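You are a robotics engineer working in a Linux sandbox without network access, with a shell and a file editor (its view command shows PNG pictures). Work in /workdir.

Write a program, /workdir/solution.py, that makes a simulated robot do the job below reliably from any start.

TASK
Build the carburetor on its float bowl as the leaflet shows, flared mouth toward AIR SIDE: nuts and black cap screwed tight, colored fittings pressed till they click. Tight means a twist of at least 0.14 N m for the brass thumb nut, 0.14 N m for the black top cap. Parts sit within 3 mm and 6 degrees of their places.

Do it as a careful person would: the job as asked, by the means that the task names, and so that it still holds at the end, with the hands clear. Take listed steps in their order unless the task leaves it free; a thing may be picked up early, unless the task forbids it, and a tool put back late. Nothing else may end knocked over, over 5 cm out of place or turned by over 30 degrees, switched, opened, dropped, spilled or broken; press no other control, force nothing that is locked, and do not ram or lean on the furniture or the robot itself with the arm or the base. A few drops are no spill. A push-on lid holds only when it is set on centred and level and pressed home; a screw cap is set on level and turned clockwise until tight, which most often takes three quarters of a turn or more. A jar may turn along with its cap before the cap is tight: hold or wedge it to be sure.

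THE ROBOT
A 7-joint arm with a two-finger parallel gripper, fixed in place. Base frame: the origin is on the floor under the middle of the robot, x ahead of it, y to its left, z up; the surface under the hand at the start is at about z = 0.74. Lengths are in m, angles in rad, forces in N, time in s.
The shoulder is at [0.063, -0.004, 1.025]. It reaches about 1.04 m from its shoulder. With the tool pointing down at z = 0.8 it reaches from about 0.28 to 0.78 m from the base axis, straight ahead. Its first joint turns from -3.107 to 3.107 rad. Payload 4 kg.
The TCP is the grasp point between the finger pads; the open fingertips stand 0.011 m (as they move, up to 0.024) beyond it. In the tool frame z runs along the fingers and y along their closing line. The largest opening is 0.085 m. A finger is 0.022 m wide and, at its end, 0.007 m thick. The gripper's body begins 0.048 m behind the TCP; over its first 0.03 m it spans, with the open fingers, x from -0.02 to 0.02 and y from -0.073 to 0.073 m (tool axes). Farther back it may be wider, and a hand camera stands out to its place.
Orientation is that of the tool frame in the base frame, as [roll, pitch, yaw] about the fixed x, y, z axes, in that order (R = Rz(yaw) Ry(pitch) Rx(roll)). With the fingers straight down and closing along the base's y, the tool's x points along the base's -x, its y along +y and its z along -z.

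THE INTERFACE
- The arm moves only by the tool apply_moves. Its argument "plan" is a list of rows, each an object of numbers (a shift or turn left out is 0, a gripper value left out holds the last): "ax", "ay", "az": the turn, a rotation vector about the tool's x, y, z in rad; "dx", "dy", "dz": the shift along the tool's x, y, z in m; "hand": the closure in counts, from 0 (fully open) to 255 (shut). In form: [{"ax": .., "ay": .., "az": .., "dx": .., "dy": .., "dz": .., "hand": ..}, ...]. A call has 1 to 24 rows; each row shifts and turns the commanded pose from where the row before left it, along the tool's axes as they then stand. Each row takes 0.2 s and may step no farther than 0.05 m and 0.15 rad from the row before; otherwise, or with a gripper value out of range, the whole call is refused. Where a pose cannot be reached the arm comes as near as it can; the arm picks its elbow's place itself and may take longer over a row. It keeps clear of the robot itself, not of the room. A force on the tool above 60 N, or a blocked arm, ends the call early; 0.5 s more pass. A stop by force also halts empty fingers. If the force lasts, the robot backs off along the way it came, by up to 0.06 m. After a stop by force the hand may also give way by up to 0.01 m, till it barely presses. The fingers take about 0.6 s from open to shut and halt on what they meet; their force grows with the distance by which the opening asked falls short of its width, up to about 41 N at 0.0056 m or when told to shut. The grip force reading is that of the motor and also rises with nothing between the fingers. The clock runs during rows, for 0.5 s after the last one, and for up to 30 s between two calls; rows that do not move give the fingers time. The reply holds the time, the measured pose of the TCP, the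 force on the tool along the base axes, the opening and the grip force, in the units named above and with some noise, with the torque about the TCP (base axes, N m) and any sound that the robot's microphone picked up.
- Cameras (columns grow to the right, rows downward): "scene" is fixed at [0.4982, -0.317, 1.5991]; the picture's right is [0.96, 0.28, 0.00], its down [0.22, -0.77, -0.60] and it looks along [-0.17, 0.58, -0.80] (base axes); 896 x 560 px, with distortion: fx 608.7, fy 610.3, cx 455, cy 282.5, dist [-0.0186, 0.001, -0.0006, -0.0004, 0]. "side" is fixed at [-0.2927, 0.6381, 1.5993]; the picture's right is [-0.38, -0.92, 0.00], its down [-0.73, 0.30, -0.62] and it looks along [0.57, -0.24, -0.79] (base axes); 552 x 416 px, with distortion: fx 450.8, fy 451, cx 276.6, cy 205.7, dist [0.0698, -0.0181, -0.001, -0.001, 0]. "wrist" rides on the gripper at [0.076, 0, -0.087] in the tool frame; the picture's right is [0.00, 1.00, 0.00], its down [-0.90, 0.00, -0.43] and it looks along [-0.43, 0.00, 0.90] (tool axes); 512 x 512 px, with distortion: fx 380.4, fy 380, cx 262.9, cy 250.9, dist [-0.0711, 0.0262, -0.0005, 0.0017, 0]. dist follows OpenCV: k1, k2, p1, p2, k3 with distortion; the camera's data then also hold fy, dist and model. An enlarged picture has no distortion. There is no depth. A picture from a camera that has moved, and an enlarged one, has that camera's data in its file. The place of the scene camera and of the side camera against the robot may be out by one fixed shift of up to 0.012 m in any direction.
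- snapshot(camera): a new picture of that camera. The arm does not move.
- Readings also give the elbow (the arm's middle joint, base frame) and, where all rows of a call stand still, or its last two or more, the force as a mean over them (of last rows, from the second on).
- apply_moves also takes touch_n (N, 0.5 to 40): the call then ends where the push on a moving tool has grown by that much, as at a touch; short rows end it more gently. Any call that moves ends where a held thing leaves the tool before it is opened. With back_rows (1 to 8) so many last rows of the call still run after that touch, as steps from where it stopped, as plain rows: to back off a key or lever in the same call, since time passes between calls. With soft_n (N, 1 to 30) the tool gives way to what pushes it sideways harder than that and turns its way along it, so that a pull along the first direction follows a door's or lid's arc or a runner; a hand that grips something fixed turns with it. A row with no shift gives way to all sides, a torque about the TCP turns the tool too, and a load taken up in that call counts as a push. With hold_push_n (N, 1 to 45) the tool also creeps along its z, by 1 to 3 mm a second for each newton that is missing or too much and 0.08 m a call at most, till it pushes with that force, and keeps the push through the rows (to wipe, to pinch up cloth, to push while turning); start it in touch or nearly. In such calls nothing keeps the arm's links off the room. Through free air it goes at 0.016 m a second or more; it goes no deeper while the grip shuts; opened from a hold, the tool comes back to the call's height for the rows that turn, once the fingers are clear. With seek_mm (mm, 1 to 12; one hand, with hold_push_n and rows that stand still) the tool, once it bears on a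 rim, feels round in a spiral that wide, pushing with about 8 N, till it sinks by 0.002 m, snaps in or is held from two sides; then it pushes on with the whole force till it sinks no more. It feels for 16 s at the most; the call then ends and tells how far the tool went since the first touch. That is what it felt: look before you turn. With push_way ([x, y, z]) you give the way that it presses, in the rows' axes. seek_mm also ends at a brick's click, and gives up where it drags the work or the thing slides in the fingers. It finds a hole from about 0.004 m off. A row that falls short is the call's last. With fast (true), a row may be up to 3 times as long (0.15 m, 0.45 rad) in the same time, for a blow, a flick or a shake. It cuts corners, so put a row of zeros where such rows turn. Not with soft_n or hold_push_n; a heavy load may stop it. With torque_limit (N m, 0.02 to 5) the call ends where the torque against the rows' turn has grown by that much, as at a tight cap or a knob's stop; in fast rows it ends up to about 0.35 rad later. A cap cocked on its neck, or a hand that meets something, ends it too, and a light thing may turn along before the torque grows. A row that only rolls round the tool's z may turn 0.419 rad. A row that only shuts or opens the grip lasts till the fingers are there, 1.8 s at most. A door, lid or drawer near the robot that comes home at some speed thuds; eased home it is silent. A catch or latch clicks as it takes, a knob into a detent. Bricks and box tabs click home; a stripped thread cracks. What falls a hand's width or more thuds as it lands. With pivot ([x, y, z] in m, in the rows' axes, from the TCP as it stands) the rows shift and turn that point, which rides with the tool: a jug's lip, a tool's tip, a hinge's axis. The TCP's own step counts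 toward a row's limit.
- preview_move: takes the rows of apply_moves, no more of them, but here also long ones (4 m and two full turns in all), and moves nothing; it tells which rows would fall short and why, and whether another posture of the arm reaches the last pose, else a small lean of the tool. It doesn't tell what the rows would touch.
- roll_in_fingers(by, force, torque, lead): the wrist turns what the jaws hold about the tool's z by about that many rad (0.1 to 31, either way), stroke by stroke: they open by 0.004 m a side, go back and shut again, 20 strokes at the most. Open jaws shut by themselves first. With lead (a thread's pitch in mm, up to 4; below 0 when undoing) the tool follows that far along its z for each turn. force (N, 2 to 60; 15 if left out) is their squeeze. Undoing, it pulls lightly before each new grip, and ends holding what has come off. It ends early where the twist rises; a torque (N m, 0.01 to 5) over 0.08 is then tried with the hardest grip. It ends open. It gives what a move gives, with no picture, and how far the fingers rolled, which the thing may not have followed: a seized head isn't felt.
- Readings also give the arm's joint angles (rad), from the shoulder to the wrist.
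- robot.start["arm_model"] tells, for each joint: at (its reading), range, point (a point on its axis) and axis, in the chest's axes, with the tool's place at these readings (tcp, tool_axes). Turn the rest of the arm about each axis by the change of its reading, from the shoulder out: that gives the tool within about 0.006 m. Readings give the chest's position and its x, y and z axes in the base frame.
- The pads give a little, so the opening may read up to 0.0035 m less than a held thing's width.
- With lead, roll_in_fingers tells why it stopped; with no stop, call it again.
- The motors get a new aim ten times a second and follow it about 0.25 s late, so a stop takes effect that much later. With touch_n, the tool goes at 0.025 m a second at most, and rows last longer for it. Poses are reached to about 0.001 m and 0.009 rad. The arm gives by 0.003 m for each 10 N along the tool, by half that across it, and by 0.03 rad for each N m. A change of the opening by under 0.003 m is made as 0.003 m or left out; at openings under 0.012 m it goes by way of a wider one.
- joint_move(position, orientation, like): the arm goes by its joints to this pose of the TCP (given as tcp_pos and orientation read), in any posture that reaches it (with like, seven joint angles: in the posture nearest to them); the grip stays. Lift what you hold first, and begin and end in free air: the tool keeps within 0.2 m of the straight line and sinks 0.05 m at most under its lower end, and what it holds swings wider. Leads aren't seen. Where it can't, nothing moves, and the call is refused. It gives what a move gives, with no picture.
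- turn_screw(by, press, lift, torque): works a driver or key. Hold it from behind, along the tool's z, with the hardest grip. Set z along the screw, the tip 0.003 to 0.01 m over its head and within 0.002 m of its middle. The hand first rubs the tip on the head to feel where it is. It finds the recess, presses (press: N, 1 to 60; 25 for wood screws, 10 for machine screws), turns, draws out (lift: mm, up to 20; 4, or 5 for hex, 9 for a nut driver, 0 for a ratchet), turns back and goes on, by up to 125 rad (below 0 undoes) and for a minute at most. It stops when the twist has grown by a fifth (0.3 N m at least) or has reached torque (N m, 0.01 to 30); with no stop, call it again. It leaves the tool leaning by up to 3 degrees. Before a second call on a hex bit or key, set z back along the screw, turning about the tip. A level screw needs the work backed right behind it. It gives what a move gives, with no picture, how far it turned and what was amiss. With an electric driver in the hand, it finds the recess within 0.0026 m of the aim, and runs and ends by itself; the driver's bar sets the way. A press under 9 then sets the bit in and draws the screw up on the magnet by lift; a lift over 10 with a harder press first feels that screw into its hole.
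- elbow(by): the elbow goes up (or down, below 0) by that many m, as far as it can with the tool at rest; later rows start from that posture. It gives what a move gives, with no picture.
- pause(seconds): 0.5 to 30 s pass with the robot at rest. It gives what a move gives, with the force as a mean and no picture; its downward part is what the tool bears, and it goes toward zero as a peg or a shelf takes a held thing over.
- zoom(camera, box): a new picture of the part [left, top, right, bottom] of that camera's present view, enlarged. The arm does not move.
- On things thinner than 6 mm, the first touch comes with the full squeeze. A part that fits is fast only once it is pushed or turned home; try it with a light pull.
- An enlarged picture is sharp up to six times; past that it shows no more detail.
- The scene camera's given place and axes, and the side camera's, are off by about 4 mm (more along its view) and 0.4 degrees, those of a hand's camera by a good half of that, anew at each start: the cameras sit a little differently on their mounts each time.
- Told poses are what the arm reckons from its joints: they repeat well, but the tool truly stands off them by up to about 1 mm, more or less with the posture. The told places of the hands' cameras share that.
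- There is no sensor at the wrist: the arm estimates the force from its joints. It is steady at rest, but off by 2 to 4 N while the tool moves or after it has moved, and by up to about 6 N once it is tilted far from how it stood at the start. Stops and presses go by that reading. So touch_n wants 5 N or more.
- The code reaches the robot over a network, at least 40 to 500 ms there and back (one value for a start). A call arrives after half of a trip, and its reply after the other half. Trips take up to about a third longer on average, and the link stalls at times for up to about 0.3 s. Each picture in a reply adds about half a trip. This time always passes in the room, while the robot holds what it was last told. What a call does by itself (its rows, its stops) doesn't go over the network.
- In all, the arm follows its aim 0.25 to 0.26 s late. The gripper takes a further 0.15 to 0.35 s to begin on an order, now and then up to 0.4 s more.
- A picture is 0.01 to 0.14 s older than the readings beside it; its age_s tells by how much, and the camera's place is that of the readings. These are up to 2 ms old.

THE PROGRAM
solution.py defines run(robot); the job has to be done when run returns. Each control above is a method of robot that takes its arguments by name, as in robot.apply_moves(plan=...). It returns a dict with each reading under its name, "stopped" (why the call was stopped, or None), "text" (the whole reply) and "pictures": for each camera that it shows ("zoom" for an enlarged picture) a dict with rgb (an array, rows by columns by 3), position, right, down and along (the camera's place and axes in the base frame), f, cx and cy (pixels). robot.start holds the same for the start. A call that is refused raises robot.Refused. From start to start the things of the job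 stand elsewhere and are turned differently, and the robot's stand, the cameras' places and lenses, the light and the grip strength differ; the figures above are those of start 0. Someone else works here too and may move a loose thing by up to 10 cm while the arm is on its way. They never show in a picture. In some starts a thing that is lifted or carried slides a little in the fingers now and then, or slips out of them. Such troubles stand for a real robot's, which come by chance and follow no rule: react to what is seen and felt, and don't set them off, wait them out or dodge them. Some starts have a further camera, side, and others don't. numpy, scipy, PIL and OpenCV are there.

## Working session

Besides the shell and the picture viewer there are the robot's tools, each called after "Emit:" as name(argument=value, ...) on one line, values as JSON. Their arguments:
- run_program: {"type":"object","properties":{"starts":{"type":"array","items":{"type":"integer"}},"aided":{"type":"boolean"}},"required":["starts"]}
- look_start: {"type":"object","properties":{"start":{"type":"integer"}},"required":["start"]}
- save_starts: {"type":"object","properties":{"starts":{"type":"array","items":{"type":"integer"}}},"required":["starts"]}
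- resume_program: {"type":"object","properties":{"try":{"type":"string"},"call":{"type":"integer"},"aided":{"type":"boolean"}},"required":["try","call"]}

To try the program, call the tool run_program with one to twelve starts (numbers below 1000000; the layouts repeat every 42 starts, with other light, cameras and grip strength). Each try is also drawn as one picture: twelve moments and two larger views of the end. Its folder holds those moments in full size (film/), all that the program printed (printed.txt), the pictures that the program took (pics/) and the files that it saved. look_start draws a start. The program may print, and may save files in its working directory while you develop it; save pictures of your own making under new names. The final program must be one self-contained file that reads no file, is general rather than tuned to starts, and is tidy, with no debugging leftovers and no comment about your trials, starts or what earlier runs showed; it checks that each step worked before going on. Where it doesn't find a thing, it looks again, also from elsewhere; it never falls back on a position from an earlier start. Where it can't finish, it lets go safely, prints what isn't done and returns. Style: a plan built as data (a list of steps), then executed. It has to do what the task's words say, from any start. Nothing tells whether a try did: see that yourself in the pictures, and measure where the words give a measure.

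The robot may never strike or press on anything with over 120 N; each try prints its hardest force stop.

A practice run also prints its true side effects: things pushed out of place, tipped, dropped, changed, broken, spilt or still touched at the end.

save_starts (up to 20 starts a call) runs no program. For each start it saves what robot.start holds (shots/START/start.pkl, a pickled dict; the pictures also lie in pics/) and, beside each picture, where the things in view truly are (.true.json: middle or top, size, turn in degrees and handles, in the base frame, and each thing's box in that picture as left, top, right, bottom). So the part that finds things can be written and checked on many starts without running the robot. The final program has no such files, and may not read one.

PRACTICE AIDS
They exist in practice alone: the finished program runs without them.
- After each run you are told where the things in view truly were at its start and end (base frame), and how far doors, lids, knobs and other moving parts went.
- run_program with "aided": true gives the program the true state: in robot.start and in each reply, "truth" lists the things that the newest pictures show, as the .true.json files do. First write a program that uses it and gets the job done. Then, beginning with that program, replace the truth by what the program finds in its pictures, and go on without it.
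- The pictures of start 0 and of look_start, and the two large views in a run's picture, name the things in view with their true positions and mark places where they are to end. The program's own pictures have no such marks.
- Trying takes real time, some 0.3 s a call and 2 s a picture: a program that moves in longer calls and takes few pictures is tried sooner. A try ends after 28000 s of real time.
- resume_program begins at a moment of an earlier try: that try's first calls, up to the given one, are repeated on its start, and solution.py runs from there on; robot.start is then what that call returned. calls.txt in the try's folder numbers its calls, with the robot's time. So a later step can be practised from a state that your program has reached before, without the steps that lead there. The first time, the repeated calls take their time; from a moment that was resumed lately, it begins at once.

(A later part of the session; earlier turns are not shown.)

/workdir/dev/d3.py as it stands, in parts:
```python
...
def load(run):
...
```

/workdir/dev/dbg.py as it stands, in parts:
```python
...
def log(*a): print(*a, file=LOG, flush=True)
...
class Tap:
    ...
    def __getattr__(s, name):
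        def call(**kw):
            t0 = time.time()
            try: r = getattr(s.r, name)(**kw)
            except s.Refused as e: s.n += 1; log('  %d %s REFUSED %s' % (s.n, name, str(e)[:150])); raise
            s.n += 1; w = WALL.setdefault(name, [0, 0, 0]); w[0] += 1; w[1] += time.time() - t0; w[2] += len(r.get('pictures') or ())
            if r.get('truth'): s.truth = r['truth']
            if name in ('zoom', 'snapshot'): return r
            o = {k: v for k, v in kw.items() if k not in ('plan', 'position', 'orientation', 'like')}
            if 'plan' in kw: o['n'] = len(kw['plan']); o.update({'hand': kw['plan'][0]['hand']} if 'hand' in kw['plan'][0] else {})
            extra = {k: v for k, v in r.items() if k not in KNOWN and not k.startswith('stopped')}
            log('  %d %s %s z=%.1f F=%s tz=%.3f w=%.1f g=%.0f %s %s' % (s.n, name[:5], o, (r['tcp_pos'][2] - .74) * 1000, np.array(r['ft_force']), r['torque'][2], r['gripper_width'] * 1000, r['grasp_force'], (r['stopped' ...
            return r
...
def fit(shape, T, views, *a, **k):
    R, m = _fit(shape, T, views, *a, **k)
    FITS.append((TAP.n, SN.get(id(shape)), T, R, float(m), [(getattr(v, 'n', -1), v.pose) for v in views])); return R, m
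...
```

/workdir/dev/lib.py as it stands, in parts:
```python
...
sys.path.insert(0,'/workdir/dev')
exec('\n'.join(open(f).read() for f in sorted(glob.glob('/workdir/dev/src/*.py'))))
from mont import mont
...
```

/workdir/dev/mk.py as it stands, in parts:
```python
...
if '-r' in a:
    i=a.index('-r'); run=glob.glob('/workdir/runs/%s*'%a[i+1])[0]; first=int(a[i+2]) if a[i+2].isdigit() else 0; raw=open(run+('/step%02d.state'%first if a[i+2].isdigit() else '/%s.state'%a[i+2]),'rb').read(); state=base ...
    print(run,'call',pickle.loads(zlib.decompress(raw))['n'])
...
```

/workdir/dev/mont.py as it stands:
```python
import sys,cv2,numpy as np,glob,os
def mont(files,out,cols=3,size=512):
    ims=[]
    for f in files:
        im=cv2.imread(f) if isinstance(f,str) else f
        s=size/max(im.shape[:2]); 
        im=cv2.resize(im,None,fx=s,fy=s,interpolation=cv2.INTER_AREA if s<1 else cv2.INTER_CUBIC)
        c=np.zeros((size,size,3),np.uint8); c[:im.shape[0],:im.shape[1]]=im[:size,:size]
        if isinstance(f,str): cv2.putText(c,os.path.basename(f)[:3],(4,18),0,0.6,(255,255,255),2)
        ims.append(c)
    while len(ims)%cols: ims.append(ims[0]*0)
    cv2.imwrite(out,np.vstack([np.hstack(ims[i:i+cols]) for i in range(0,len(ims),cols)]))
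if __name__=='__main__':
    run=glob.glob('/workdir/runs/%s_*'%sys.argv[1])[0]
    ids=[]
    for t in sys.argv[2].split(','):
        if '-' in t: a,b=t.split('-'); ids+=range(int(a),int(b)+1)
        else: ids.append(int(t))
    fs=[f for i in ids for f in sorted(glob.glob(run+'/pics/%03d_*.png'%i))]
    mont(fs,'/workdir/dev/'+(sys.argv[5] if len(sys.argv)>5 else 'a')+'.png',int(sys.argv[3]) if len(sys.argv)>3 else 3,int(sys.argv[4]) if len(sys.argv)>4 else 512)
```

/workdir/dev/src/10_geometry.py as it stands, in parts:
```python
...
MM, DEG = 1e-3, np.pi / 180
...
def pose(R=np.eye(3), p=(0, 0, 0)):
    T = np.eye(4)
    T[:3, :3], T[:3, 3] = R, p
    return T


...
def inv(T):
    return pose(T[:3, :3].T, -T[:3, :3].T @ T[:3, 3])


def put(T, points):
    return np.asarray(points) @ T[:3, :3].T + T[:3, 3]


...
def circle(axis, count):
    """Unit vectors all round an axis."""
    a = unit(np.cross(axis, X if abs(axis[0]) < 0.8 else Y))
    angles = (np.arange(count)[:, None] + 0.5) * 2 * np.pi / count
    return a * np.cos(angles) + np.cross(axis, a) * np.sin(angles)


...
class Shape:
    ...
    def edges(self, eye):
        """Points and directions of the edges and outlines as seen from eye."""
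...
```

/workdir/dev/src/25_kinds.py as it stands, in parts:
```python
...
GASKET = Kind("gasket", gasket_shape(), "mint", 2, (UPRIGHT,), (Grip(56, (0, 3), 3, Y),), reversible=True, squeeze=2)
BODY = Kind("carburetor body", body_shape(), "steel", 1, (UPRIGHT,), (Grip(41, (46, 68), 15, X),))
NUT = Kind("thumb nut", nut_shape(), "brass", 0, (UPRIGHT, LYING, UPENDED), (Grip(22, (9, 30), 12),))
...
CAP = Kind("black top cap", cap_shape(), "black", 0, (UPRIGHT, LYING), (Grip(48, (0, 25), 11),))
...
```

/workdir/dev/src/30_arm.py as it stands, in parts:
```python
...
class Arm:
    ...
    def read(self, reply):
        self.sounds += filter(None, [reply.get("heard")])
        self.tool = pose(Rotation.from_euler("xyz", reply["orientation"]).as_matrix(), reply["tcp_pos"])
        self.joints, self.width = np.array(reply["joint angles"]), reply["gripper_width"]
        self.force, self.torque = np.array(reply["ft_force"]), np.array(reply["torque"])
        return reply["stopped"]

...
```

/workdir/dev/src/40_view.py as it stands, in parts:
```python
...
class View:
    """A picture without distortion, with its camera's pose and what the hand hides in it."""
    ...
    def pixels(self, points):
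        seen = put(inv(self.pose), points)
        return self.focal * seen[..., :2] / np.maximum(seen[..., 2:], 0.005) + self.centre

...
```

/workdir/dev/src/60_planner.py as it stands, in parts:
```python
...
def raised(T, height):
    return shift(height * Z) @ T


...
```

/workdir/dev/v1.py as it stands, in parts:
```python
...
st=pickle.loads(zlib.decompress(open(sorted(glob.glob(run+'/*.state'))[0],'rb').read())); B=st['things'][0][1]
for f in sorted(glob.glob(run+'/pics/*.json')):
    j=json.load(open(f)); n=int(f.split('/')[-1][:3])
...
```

```bash
cd /workdir; grep -v "^  \|confirm\|# off\|onto" runs/023_start0/log.txt | cut -c1-150
```

```text
== 6 white inlet in the side boss call 154 cpu 0 wall 0
# examine white fuel inlet [(0.7, 0.96, 1.0), (0.1, 0.2, 0.0), (0.37, 0.52, 1.0), (0.1, 0.23, 0.0)]
# grasp (14, 0, 16.0, 0, 0)
# hold 0.94 [ 0.3  0.6 -0.1  0.4 -0.2  0. ]
# hold 0.97 [-0.1  0.6  0.3  0.4  1.1 -0. ]
# hold 0.92 [-0.1  0.6  0.3  0.3  0.6 -0. ]
# over 0.71
# pressed [0.2 0.1 2. ] [-0.4 -0.5  1.1] []
# pressed [0.4 0.3 1.9] [-0.7 -0.8  3.5] []
# pressed [0.4 0.2 1.8] [-0.5  1.1  8.3] []
# pressed [0.5 0.9 1.7] [ 0.6  0.4 10.3] []
# pressed [1.1 1.2 1.4] [-0.4 -0.6 15. ] []
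# pressed [0.9 2.  1.1] [-1.4 -0.2 18.9] []
# pressed [0.5 0.9 0.5] [-3.9 -3.4 20.4] ['snap']
# check 0.99 [-0.2  0.3  0.4 -0.1 -0.1 -0. ]
# truth white fuel inlet [ 27.6 -20.5] z [90, 126] tilt 0
== 7 blue choke in the rear boss call 188 cpu 3 wall 68
# examine blue choke plunger [(0.83, 0.96, -0.0), (0.83, 0.96, -0.0), (0.17, 0.43, -1.0), (0.03, 0.34, -0.0), (0.05, 0.36, -0.0)]
# grasp (16, 90, 12.5, 4, 0)
# hold 0.94 [ 0.1 -0.2 -0.   0.  -0.5 -0. ]
# hold 0.99 [ 0.1 -0.2 -0.   0.  -0.4 -0.1]
# hold 0.97 [ 0.1 -0.2 -0.1 -0.  -0.4 -0. ]
# over -0.04
# grasp (16, -60, 17.0, 0, 0)
# hold 0.72 [ 0.7 -0.2 -0.1 -0.1 -1.3 -0.1]
# hold 1.00 [ 0.4  0.  -0.3  0.  -0.1  0.1]
# hold 1.00 [ 0.4 -0.1 -0.5  0.   0.1  0. ]
# over 5.00
# grasp (16, 0, 14.0, 0, 0)
# hold 0.75 [ 0.1 -0.2 -0.2 -0.1  0.2 -0. ]
# hold 0.78 [ 1.6 -0.4 -0.7 -0.1 -2.7 -0. ]
# hold 0.81 [ 1.8 -0.2 -0.8 -0.1 -3.  -0. ]
# over 1.87
# pressed [0.6 0.8 1.9] [ 0.2 -1.8  0.5] []
# pressed [0.4 0.1 1.9] [-0.2 -1.2  4.3] []
# pressed [0.6 0.1 1.8] [-0.2 -0.1  6.9] []
# pressed [1.2 0.6 1.7] [-0.1 -0.7  9.3] []
# pressed [1.3 0.7 1.7] [ 0.7  0.3 12.3] []
# pressed [2.  1.4 0.8] [ 1.5  1.4 15.5] []
# pressed [2.7 2.4 0.3] [ 1.3  0.9 18.4] []
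# pressed [4.  3.4 0.4] [ 2.8  1.3 19.9] []
# pressed [4.5 3.8 0.3] [ 2.3  1.8 24. ] []
# pressed [ 5.4  4.8 -0.2] [ 1.7  0.9 27.7] []
# pressed [ 6.7  6.2 -0.4] [ 3.2  3.2 29.6] []
# pressed [ 8.1  7.4 -1.3] [ 3.3  2.6 31. ] []
# pressed [10.2  9.3 -1.8] [ 5.3  5.6 31.2] []
# pressed [12.  11.4 -2.6] [ 6.7  6.2 32.7] []
# pressed [-0.2  0.1  1.9] [ 1.6 -1.8  2.2] []
# pressed [-0.1  0.   1.8] [ 1.3 -0.8  5. ] []
# pressed [0.6 0.3 1.7] [ 0.5 -1.1  8.4] []
# pressed [1.5 1.  1.6] [ 0.2 -1.4  9.9] []
# pressed [2.  1.3 1.3] [ 0.9 -1.1 13.9] []
# pressed [2.5 1.7 0.8] [ 0.3 -1.5 14.3] []
# pressed [2.9 1.9 0.5] [ 1.7  1.  17.5] []
# pressed [3.3 2.6 0.3] [ 1.4  0.8 20.3] []
# pressed [ 4.3  3.5 -0.1] [ 1.4  0.4 23. ] []
# pressed [4.9 4.  0. ] [ 0.5  1.7 26.9] []
# pressed [ 6.2  5.3 -0.3] [ 1.5  3.  28.7] []
# pressed [ 7.3  6.6 -0.9] [ 2.9  1.8 29.8] []
# pressed [ 8.9  8.5 -1.3] [ 3.6  3.  32.3] []
# pressed [10.2  9.9 -1.9] [ 3.6  3.8 33.7] []
# check 0.93 [-0.  -0.4  1.8 -0.8 -0.5 -0. ]
# truth blue choke plunger [ 0.6 36.1] z [107, 133] tilt 0
== 9 slide in the tower call 290 cpu 12 wall 225
# examine throttle slide [(0.62, 0.83, 1.0), (0.62, 0.84, 1.0), (0.03, 0.1, -0.0), (0.0, 0.08, 0.0)]
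# grasp (32, 0, 47.5, 0, 0)
# hold 0.94 [ 0.3 -0.2  0.  -0.3 -0.5 -0. ]
# hold 0.94 [ 0.2 -0.2  0.1 -0.1 -0.5 -0. ]
# hold 0.95 [ 0.1 -0.2  0.3 -0.  -0.7  0. ]
# over 19.39
# check 0.84 [ 0.1 -0.1 -0.8 -0.2  0.8  0. ]
# truth throttle slide [0.7 0.7] z [67, 125] tilt 0
== 10 needle in the slide call 316 cpu 17 wall 279
# examine jet needle [(0.61, 0.99, 1.0), (0.06, 0.34, 0.1), (0.6, 0.99, 1.0), (0.01, 0.24, 0.1)]
# grasp (10, 0, 57.0, 0, 0)
# hold 0.84 [-0.3 -0.3  0.1 -0.2  0.3  0. ]
# hold 0.97 [-0.5 -0.4  0.3 -0.2  0.4  0. ]
# hold 0.91 [-0.5 -0.5  0.2 -0.4  0.5  0. ]
# over 12.18
# check 0.85 [ 0.7 -1.3  0.  -1.4 -0.7  0. ]
# truth brass jet needle [0.7 0.7] z [65, 131] tilt 0
== 11 spring in the slide call 342 cpu 19 wall 321
# examine slide spring [(0.9, 0.98, 1.0), (0.92, 1.0, 1.0), (0.65, 0.83, -0.0), (0.52, 0.66, -0.0)]
# grasp (20, 0, 13.0, 0, 0)
# hold 0.96 [ 0.3 -0.1 -0.2  0.1 -0.5  0. ]
# hold 0.98 [ 0.3 -0.  -0.3 -0.1 -0.5 -0. ]
# hold 0.96 [ 0.3 -0.1 -0.2  0.  -0.6  0. ]
# over 3.76
# check 1.00 [-0.3 -0.3 -0.1 -0.9  0.8  0. ]
# truth slide spring [-0.   1.4] z [120, 144] tilt 0
== 12 black cap on the tower call 398 cpu 26 wall 394
# examine black top cap [(0.73, 0.98, 1.0), (0.74, 0.98, 1.0), (0.19, 0.25, 0.0), (0.1, 0.18, -0.0)]
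# grasp (48, 0, 13.0, 0, 0)
# hold 0.96 [-0.2 -0.   0.3  0.2  0.4 -0. ]
# hold 0.98 [-0.2 -0.1  0.2  0.2  0.5 -0. ]
# hold 0.98 [-0.3 -0.1  0.3  0.2  0.4 -0. ]
# over 4.94
# height 0.96 [-1.1 -0.6  2.7]
# felt [ 4. 15.  4. 13. 13. 13.]
# felt [ 5.  8. 11.  8.  6.  8.]
# twist -0.01
# height 0.75 [-0.8 -0.3 -0.9]
# felt [-2. 18. 15. 29. 24. 33.]
# twist 0.18
# height 0.92 [-0.5 -0.2  1.1]
# felt [ 8. 11. 27. 26. 29. 34.]
# twist 0.20
# check 0.99 [ 2.  -0.5 -0.3 -1.   0.5  0. ]
# truth black top cap [-0.  0.] z [124, 160] tilt 0
== 13 red boot on the cap call 468 cpu 30 wall 594
# examine red cable boot [(0.17, 0.29, 1.0), (0.18, 0.31, 1.0), (0.88, 1.0, -0.0), (0.33, 0.43, -0.0)]
# grasp (16, 90, 16.0, 4, 0)
# hold 0.93 [-0.  -0.1 -0.1  0.  -0.2 -0.1]
# hold 0.92 [ 0.  -0.1 -0.1 -0.  -0.1 -0.1]
# hold 0.96 [ 0.1 -0.2 -0.2 -0.  -0.  -0.1]
# over 0.74
# grasp (16, -45, 5.5, -1.2, 0)
# hold 0.73 [-8.4  0.3  1.1  0.7 26.2  0.4]
# hold 0.71 [ 0.3  0.  -0.5 -0.   0.1 -0. ]
# hold 0.71 [ 0.3  0.  -0.6 -0.   0.  -0. ]
# over 8.88
# over 9.01
# hold 0.71 [ 0.5  0.  -0.5 -0.  -0.5 -0. ]
# over 9.22
# over 9.07
# hold 0.73 [ 0.7  0.  -0.6 -0.  -0.9 -0. ]
# over 9.08
# over 9.06
# hold 0.72 [ 0.8 -0.  -0.5 -0.  -1.2 -0. ]
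# over 9.53
# over 9.25
# hold 0.75 [ 0.8  0.  -0.3 -0.  -1.9 -0. ]
# over 8.16
# over 8.15
# hold 0.70 [ 1.  -0.  -0.3 -0.1 -2.4 -0. ]
# over 8.31
# over 8.08
# hold 0.71 [ 1.1 -0.1 -0.3 -0.1 -2.6 -0.1]
# over 8.19
# over 7.79
# hold 0.72 [ 1.2 -0.  -0.4 -0.1 -2.7 -0. ]
# over 12.15
# over 12.12
# hold 0.71 [ 0.9 -0.  -0.3 -0.  -2.4 -0. ]
# over 7.75
# over 7.66
# hold 0.71 [ 1.2 -0.  -0.3 -0.1 -3.  -0. ]
# over 8.30
# over 7.58
# hold 0.70 [ 1.3  0.  -0.5 -0.1 -3.6 -0. ]
# over 6.37
# over 6.25
# hold 0.69 [ 0.6 -0.  -1.   0.  -0.7  0. ]
# over 7.25
# over 7.22
# hold 0.69 [ 0.7 -0.  -1.1 -0.  -0.7 -0. ]
# over 9.74
# over 7.94
# hold 0.67 [ 0.5 -0.1 -0.9 -0.  -0.6 -0. ]
# over 10.96
# over 7.63
# hold 0.68 [ 0.8 -0.  -1.2 -0.  -0.8 -0. ]
# over 7.79
# over 7.87
# hold 0.69 [ 0.6 -0.  -0.9 -0.  -0.7 -0. ]
# trouble the red cable boot does not go into its place
# examine red cable boot [(0.0, 0.24, 1.0), (0.0, 0.0, 1.0), (0.0, 0.0, 0.0), (0.0, 0.0, 0.0)]
# trouble the red cable boot was not found
# trouble the red cable boot was not found
# trouble the red cable boot was not found
# trouble the red cable boot was not found
# truth red cable boot [ 6.3 -2.1] z [150, 184] tilt 33
cpu 48 calls 856 wall 1233 {'joint_move': array([164., 281.,   0.]), 'zoom': array([94., 70., 94.]), 'apply_moves': array([301., 756.,   0.]), 'snapsh
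```

```bash
cd /workdir && sed -n '/== 13/,$p' runs/023_start0/log.txt | head -60 | cut -c1-130; sed -n '/== 12/,/== 13/p' runs/023_start0/log.txt | grep "torque_limit"; ls runs/023_start0/pics | grep png | sort -n | awk -F_ '$1>500' | head -20 | tr '\n' ' '
```

```text
== 13 red boot on the cap call 468 cpu 30 wall 594
  469 joint {} z=179.4 F=[-1.7  2.2 -0.6] tz=0.120 w=56.3 g=0  
  470 joint {} z=102.9 F=[-0.7 -0.4  1.1] tz=0.140 w=56.3 g=0  
  472 joint {} z=99.3 F=[-1.1  1.7  0.4] tz=0.050 w=56.3 g=0  
# examine red cable boot [(0.17, 0.29, 1.0), (0.18, 0.31, 1.0), (0.88, 1.0, -0.0), (0.33, 0.43, -0.0)]
# grasp (16, 90, 16.0, 4, 0)
  474 apply {'n': 1, 'hand': 174} z=99.4 F=[-1.   1.6  0.5] tz=0.040 w=27.5 g=0  
  475 joint {} z=92.1 F=[-1.7  1.3  0.6] tz=0.050 w=27.5 g=0  
# confirm 1.00 [ 0.1 -0.   0. ]
  477 apply {'n': 2} z=66.2 F=[-1.4  1.7 -0.2] tz=0.040 w=27.5 g=0  
  478 apply {'touch_n': 6, 'n': 13} z=27.6 F=[-0.8  0.2 -0.3] tz=0.170 w=27.5 g=0  
# confirm 0.95 [-0.1  0.4  0.1]
# off [ 0.3  0.3 -0.7]
  480 apply {'n': 1, 'hand': 231} z=27.3 F=[-1.6  1.3 -0.5] tz=0.120 w=16.0 g=32  
  481 apply {'n': 2} z=37.6 F=[-1.2  2.5  0. ] tz=0.030 w=16.0 g=32  
  482 apply {'n': 6} z=72.4 F=[-1.3  2.   0.7] tz=0.000 w=16.0 g=32  
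# hold 0.93 [-0.  -0.1 -0.1  0.  -0.2 -0.1]
  484 joint {} z=127.2 F=[-2.1  2.6 -0.7] tz=0.030 w=16.0 g=32  
  485 joint {} z=126.1 F=[-1.3 -0.1  1.2] tz=0.140 w=16.0 g=32  
  486 joint {} z=41.2 F=[-1.   0.7  0.4] tz=0.130 w=16.0 g=32  
# hold 0.92 [ 0.  -0.1 -0.1 -0.  -0.1 -0.1]
  488 apply {'n': 3} z=30.3 F=[-0.5  0.4  1.1] tz=0.150 w=16.0 g=32  
# hold 0.96 [ 0.1 -0.2 -0.2 -0.  -0.  -0.1]
  490 apply {'n': 1} z=28.4 F=[-1.5  2.  -1.6] tz=0.140 w=16.0 g=32  
  491 apply {'touch_n': 6, 'n': 3} z=27.1 F=[-2.6  2.2  3.8] tz=0.140 w=16.0 g=32  
# over 0.74
  492 apply {'n': 1, 'hand': 183} z=25.1 F=[-1.7  2.4  0.6] tz=0.090 w=23.9 g=0  
  493 apply {'n': 6} z=70.2 F=[-1.6  0.9  1.1] tz=-0.030 w=23.9 g=0  
# grasp (16, -45, 5.5, -1.2, 0)
  494 apply {'n': 1, 'hand': 174} z=70.3 F=[-1.5  0.9  1. ] tz=-0.030 w=26.8 g=0  
  495 joint {} z=122.9 F=[-0.6  0.2  0.1] tz=0.040 w=26.8 g=0  
  496 joint {} z=124.1 F=[-2.7  2.  -0.1] tz=0.110 w=26.8 g=0  
  497 joint {} z=70.8 F=[-3.   2.1  0.4] tz=0.130 w=26.8 g=0  
# confirm 0.75 [-0.5 -0.1  0.2]
  499 apply {'n': 2} z=53.5 F=[-3.7  1.2  0.5] tz=0.230 w=26.8 g=0  
  500 apply {'touch_n': 6, 'n': 13} z=25.3 F=[-4.6  1.7 -0.8] tz=0.230 w=26.8 g=0  
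# confirm 0.68 [0.  0.1 0.2]
# off [-0.9  0.5  0.2]
  502 apply {'n': 1, 'hand': 231} z=25.4 F=[-4.5  1.6 -0.7] tz=0.230 w=16.0 g=30  
  503 apply {'n': 2} z=35.5 F=[-1.9  1.6 -1.9] tz=0.030 w=16.0 g=30  
  504 apply {'n': 6} z=59.8 F=[-2.9  1.1 -0.3] tz=0.200 w=16.0 g=29  
# hold 0.73 [-8.4  0.3  1.1  0.7 26.2  0.4]
  506 joint {} z=191.3 F=[-1.9  1.7 -1.7] tz=-0.010 w=16.0 g=29  
  507 joint {} z=201.7 F=[-1.9  1.   0.7] tz=0.090 w=16.0 g=30  
# hold 0.71 [ 0.3  0.  -0.5 -0.   0.1 -0. ]
# onto 0.49 [-0.5  0.1 -0.1]
  509 apply {'n': 3} z=190.9 F=[0.4 1.3 3.5] tz=0.130 w=16.0 g=29  
# hold 0.71 [ 0.3  0.  -0.6 -0.   0.  -0. ]
# onto 0.54 [-0.5 -0.1 -0. ]
  511 apply {'n': 1} z=190.8 F=[-0.6  2.2  5.9] tz=0.100 w=16.0 g=30  
  512 apply {'touch_n': 6, 'n': 11} z=183.8 F=[ 1.5  2.1 -0.3] tz=0.210 w=16.0 g=29 stopped in row 8: TOUCH 
# over 8.88
  513 apply {'touch_n': 6, 'n': 8} z=184.0 F=[1.  0.9 1.2] tz=0.210 w=16.0 g=29 stopped in row 4: TOUCH 
# over 9.01
  514 apply {'n': 1} z=187.8 F=[-0.2  1.9 -1.4] tz=0.020 w=16.0 g=29  
# hold 0.71 [ 0.5  0.  -0.5 -0.  -0.5 -0. ]
  516 apply {'n': 1} z=188.3 F=[-0.3  2.5  1. ] tz=-0.080 w=16.0 g=29  
  517 apply {'touch_n': 6, 'n': 10} z=184.1 F=[0.1 1.7 0.6] tz=0.000 w=16.0 g=29 stopped in row 7: TOUCH 
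# over 9.22
  518 apply {'touch_n': 6, 'n': 8} z=184.0 F=[0.1 2.6 1.1] tz=0.040 w=16.0 g=29 stopped in row 5: TOUCH 
  421 apply {'torque_limit': 0.4, 'n': 24} z=161.3 F=[-4.5 -2.7  5.2] tz=0.060 w=48.1 g=40  
  422 apply {'torque_limit': 0.4, 'n': 14} z=161.0 F=[-2.3 -0.8  3.4] tz=0.150 w=48.1 g=40  
  427 apply {'torque_limit': 0.4, 'n': 19} z=159.0 F=[-2.2  1.   0.7] tz=-0.060 w=47.5 g=40  
  437 apply {'torque_limit': 0.4, 'n': 19} z=157.3 F=[-3.2  1.1 -1. ] tz=0.110 w=48.1 g=40  
  448 apply {'torque_limit': 0.4, 'n': 19} z=155.8 F=[-2. -2.  0.] tz=-0.120 w=47.5 g=40 stopped in row 15: the torque grew by the amount asked 
  459 apply {'torque_limit': 0.4, 'n': 19} z=157.5 F=[-0.2  0.5  0.2] tz=-0.050 w=47.5 g=40 stopped in row 3: the torque grew by the amount asked 
506_zoom.png 518_zoom.png 522_zoom.png 524_zoom.png 527_zoom.png 530_zoom.png 534_zoom.png 538_zoom.png 540_zoom.png 550_zoom.png 553_zoom.png 557_zoom.png 560_zoom.png 562_zoom.png 567_zoom.png 572_zoom.png 578_zoom.png 584_zoom.png 591_zoom.png 597_zoom.png 
```

```bash
cd /workdir && python3 dev/mont.py 023 506,518,522,524,527,530,534,538,540,550,553,557,560,562,567,591 4 320
```

```text
(no output)
```

View /workdir/dev/a.png

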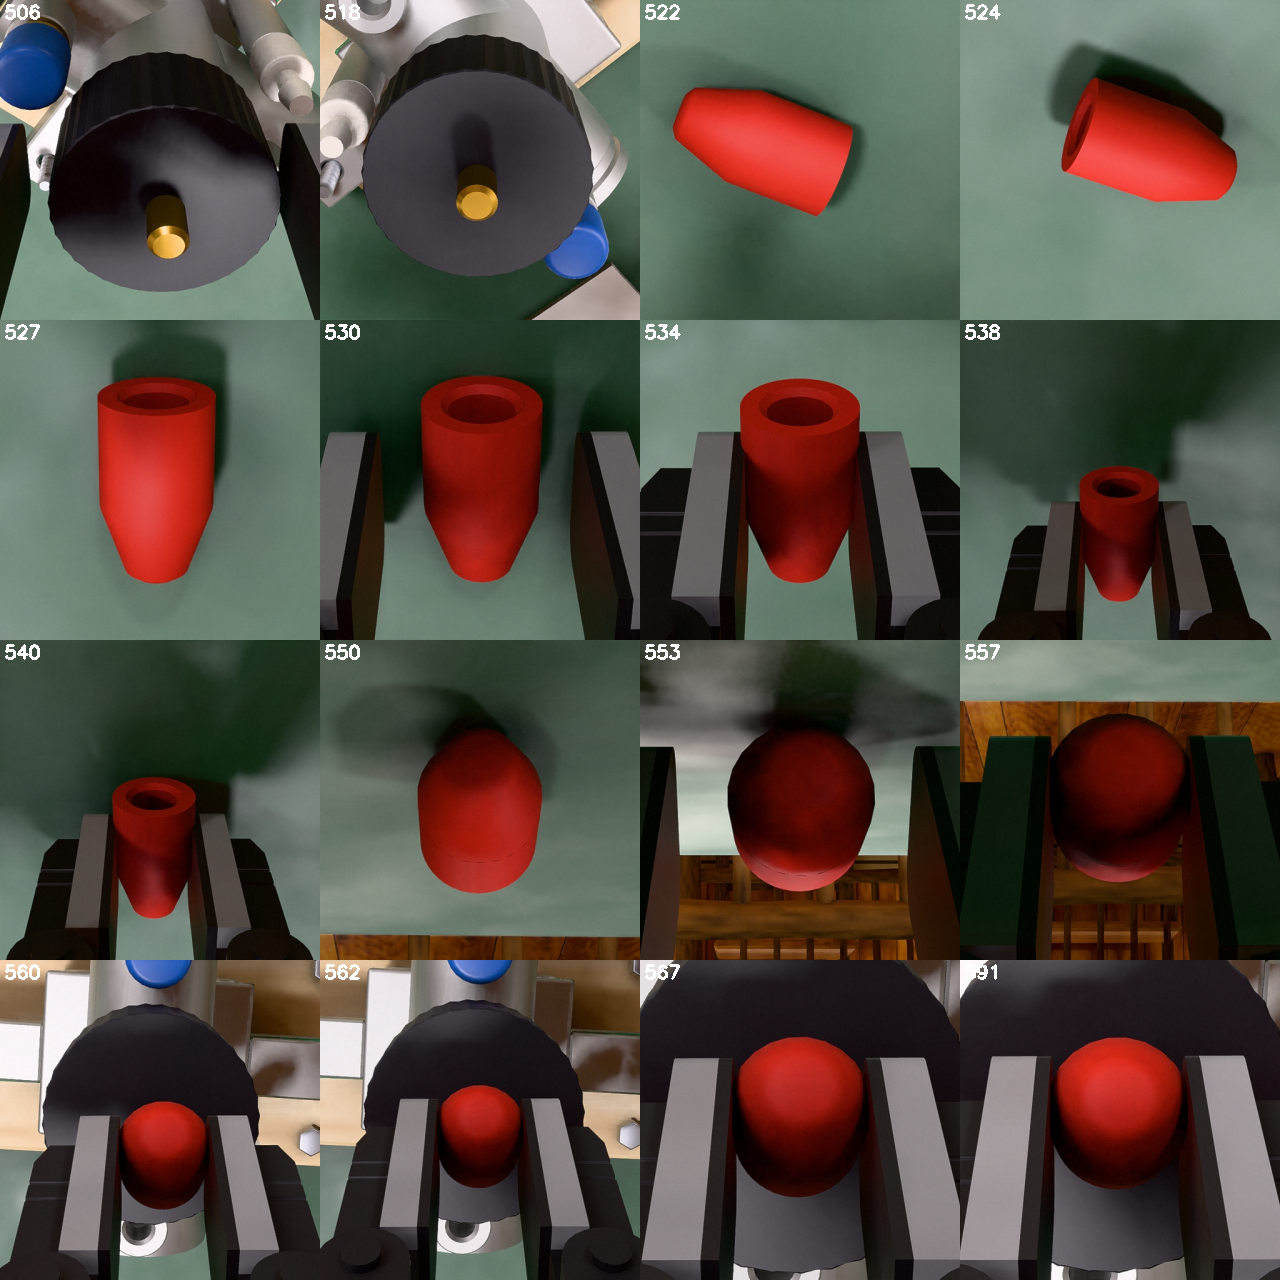

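```bash
cd /workdir && cat dev/lib.py | head -60; cat > dev/rl.py <<'EOF'
"load a run: views by Tap number"
import glob,pickle,json,zlib,numpy as np,cv2,os,re
exec(''.join(open(f).read() for f in sorted(glob.glob('/workdir/dev/src/*.py'))))
np.set_printoptions(precision=2,suppress=True,linewidth=200)
KN = {k.name: k for k in list(globals().values()) if isinstance(k, Kind)}
class Run:
    def __init__(s,name):
        s.dir=glob.glob('/workdir/runs/%s*'%name)[0]; s.fits=pickle.load(open(s.dir+'/fits.pkl','rb'))
        s.js={f:json.load(open(f)) for f in glob.glob(s.dir+'/pics/*.json') if 'true' not in f and ('zoom' in f or 'wrist' in f)}
        s.poses={n:P for f in s.fits for n,P in f[5]}
        calls=[l.split() for l in open(s.dir+'/calls.txt') if l[0].isdigit()]
        s.shots=[int(l[0]) for l in calls if l[3] in('zoom','snapshot')]
        s.files=sorted(glob.glob(s.dir+'/pics/*.png'),key=lambda f:int(os.path.basename(f).split('_')[0]))
        s.files=[f for f in s.files if not os.path.basename(f).startswith('000')]
    def file(s,n): return s.files[s.shots.index(n)-len(s.shots)]
    def view(s,n):
        f=s.file(n); j=json.load(open(f[:-3]+'json')); j['rgb']=cv2.imread(f)[:,:,::-1].copy(); v=View(j)
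        if n in s.poses: v.pose=s.poses[n]
        return v
    def state(s,name): return pickle.loads(zlib.decompress(open(s.dir+'/'+name+'.state','rb').read()))
def overlay(v,shape,T,col=(0,255,255)):
    im=v.rgb[:,:,::-1].copy(); sp,_=shape.edges(put(inv(T),v.pose[:3,3]))
    for p in v.pixels(put(T,sp)): cv2.circle(im,tuple(np.round(p*16).astype(int).tolist()),24,col,-1,cv2.LINE_AA,4)
    return im
EOF
cat > dev/c1.py <<'EOF'
from rl import *
from mont import mont
r=Run('023'); st=r.state('step13'); B=[t for t in st['things'] if t[0]=='carburetor body'][0][1]
F=[f for f in r.fits if f[1]=='topcap' and 425<f[0]<=468]
ns=sorted({f[5][0][0] for f in F}); print(ns,[os.path.basename(r.file(n)) for n in ns])
ims=[]
for n in ns:
    v=r.view(n)
    for dz in (0,):
        T,m=fit(CAP.shape,raised(B,.069+dz),[v],(3,3,3,1,1,0)); print(n,m,(inv(B)@T)[:3,3]/MM, 'eye',put(inv(B),v.pose[:3,3])/MM)
    ims.append(overlay(v,CAP.shape,raised(B,.069)))
T,m=fit(CAP.shape,raised(B,.069),[r.view(n) for n in ns[-2:]],(3,3,3,1,1,0)); print(m,(inv(B)@T)[:3,3]/MM)
mont(ims,'/workdir/dev/a.png',2,512)
EOF
cd dev && python3 c1.py
```

```text
import glob,pickle,sys
sys.path.insert(0,'/workdir/dev')
exec('\n'.join(open(f).read() for f in sorted(glob.glob('/workdir/dev/src/*.py'))))
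from mont import mont
np.set_printoptions(precision=3,suppress=True,linewidth=180)
def toolof(r): return pose(Rotation.from_euler('xyz',r['orientation']).as_matrix(),r['tcp_pos'])
def overlay(v,sh,T,col=(255,0,255),im=None,scale=1.5):
    if im is None: im=cv2.resize(v.rgb[:,:,::-1],None,fx=scale,fy=scale,interpolation=cv2.INTER_CUBIC)
    P,D=sh.edges(put(inv(T),v.pose[:3,3]))
    for u in v.pixels(put(T,P)):
        if np.abs(u).max()<3000: cv2.circle(im,tuple((((u+.5)*scale-.5)*16).astype(int)),20,col,-1,cv2.LINE_AA,4)
    return imTraceback (most recent call last):
  File "/workdir/dev/c1.py", line 5, in <module>
    ns=sorted({f[5][0][0] for f in F}); print(ns,[os.path.basename(r.file(n)) for n in ns])
                                                                   ~~~~~~^^^
  File "/workdir/dev/rl.py", line 15, in file
    def file(s,n): return s.files[s.shots.index(n)-len(s.shots)]
                                  ~~~~~~~~~~~~~^^^
ValueError: 445 is not in list
```

View /workdir/dev/a.png

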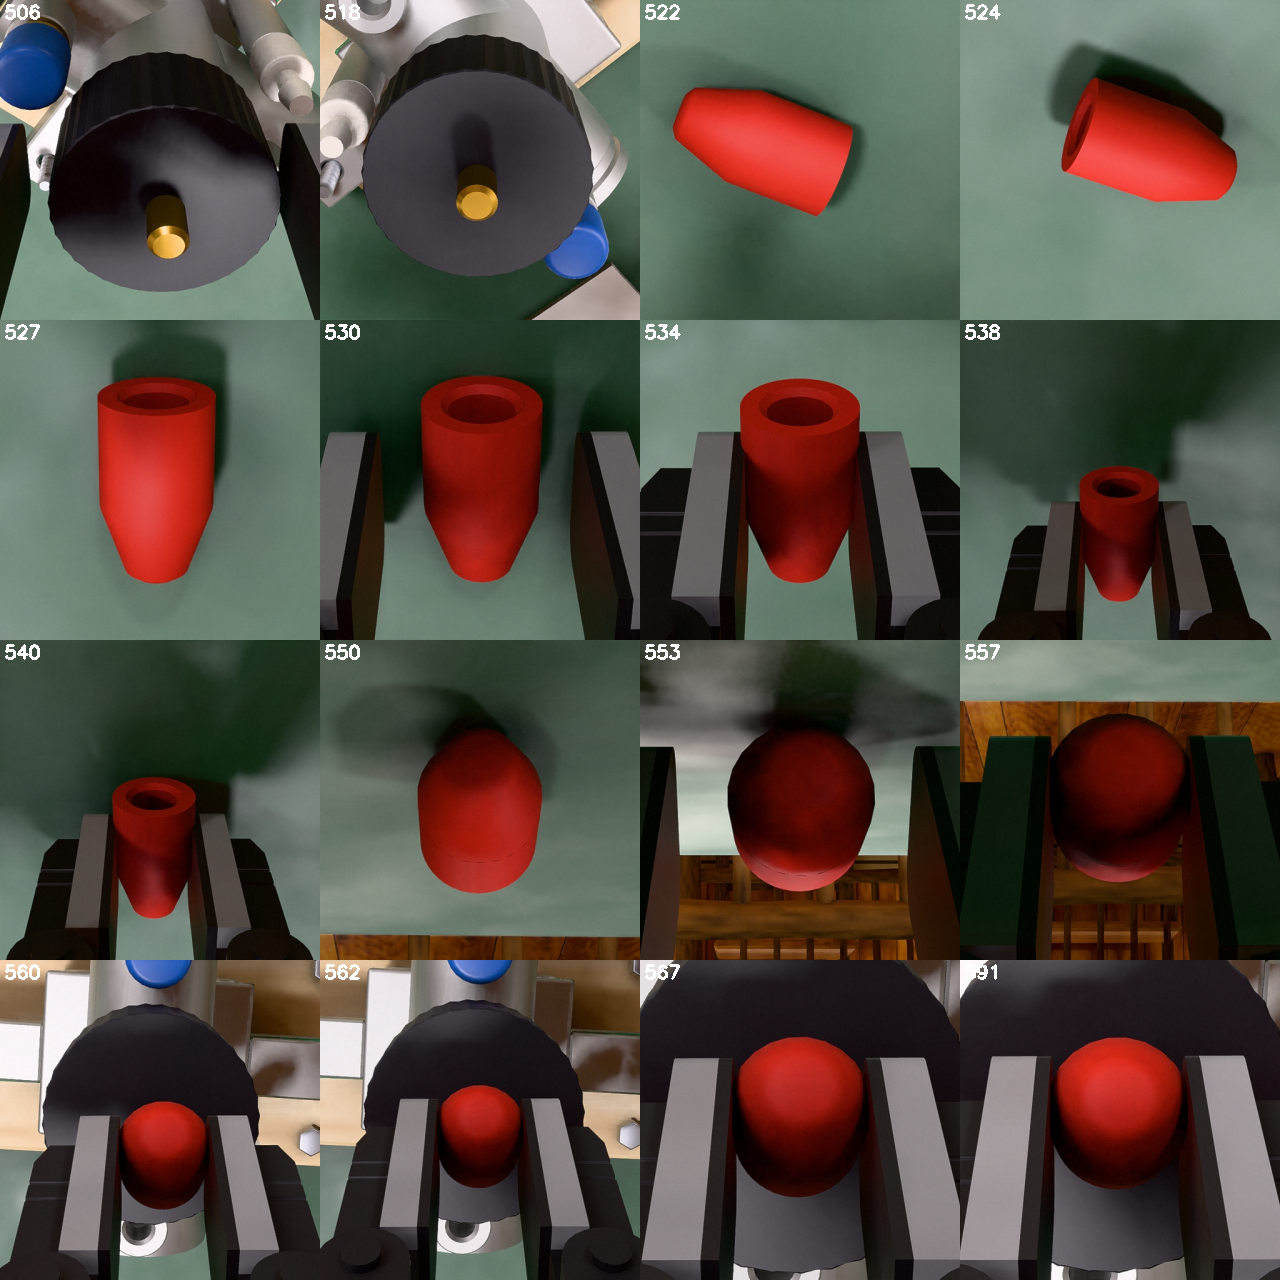

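```bash
cd /workdir/dev && grep -c REFUSED ../runs/023_start0/log.txt; grep REFUSED ../runs/023_start0/log.txt | head -3 | cut -c1-250; tail -1 ../runs/023_start0/calls.txt; python3 - <<'EOF'
s=open('rl.py').read()
s=s.replace("""        s.shots=[int(l[0]) for l in calls if l[3] in('zoom','snapshot')]
""","""        txt=open(s.dir+'/log.txt').read(); logged={int(x) for x in re.findall(r'^  (\\d+) ',txt,re.M)}; last=int(re.findall(r'calls (\\d+)',txt)[-1])
        s.shots=[n for n in range(min(logged),last+1) if n not in logged]
""").replace("if not os.path.basename(f).startswith('000')]","if not os.path.basename(f).startswith('000')]; s.files=s.files[-len(s.shots):]")
open('rl.py','w').write(s)
EOF
python3 c1.py
```

```text
26
  363 joint_move REFUSED it found no way there; nothing moved
  366 joint_move REFUSED it found no way there; nothing moved
  624 joint_move REFUSED it found no way there; nothing moved
830 1589.3 s joint_move
[445, 456, 468] ['495_zoom.png', '506_zoom.png', '518_zoom.png']
445 0.9999772 [ 0.62 -1.2  68.86] eye [ 44.7  -56.28 189.38]
456 0.983234 [-0.46  0.01 68.21] eye [ 58.62  52.94 188.32]
468 0.9779177 [-0.9  -1.06 68.28] eye [-47.94 -55.61 236.93]
0.9712952 [-0.77 -0.46 67.64]
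```

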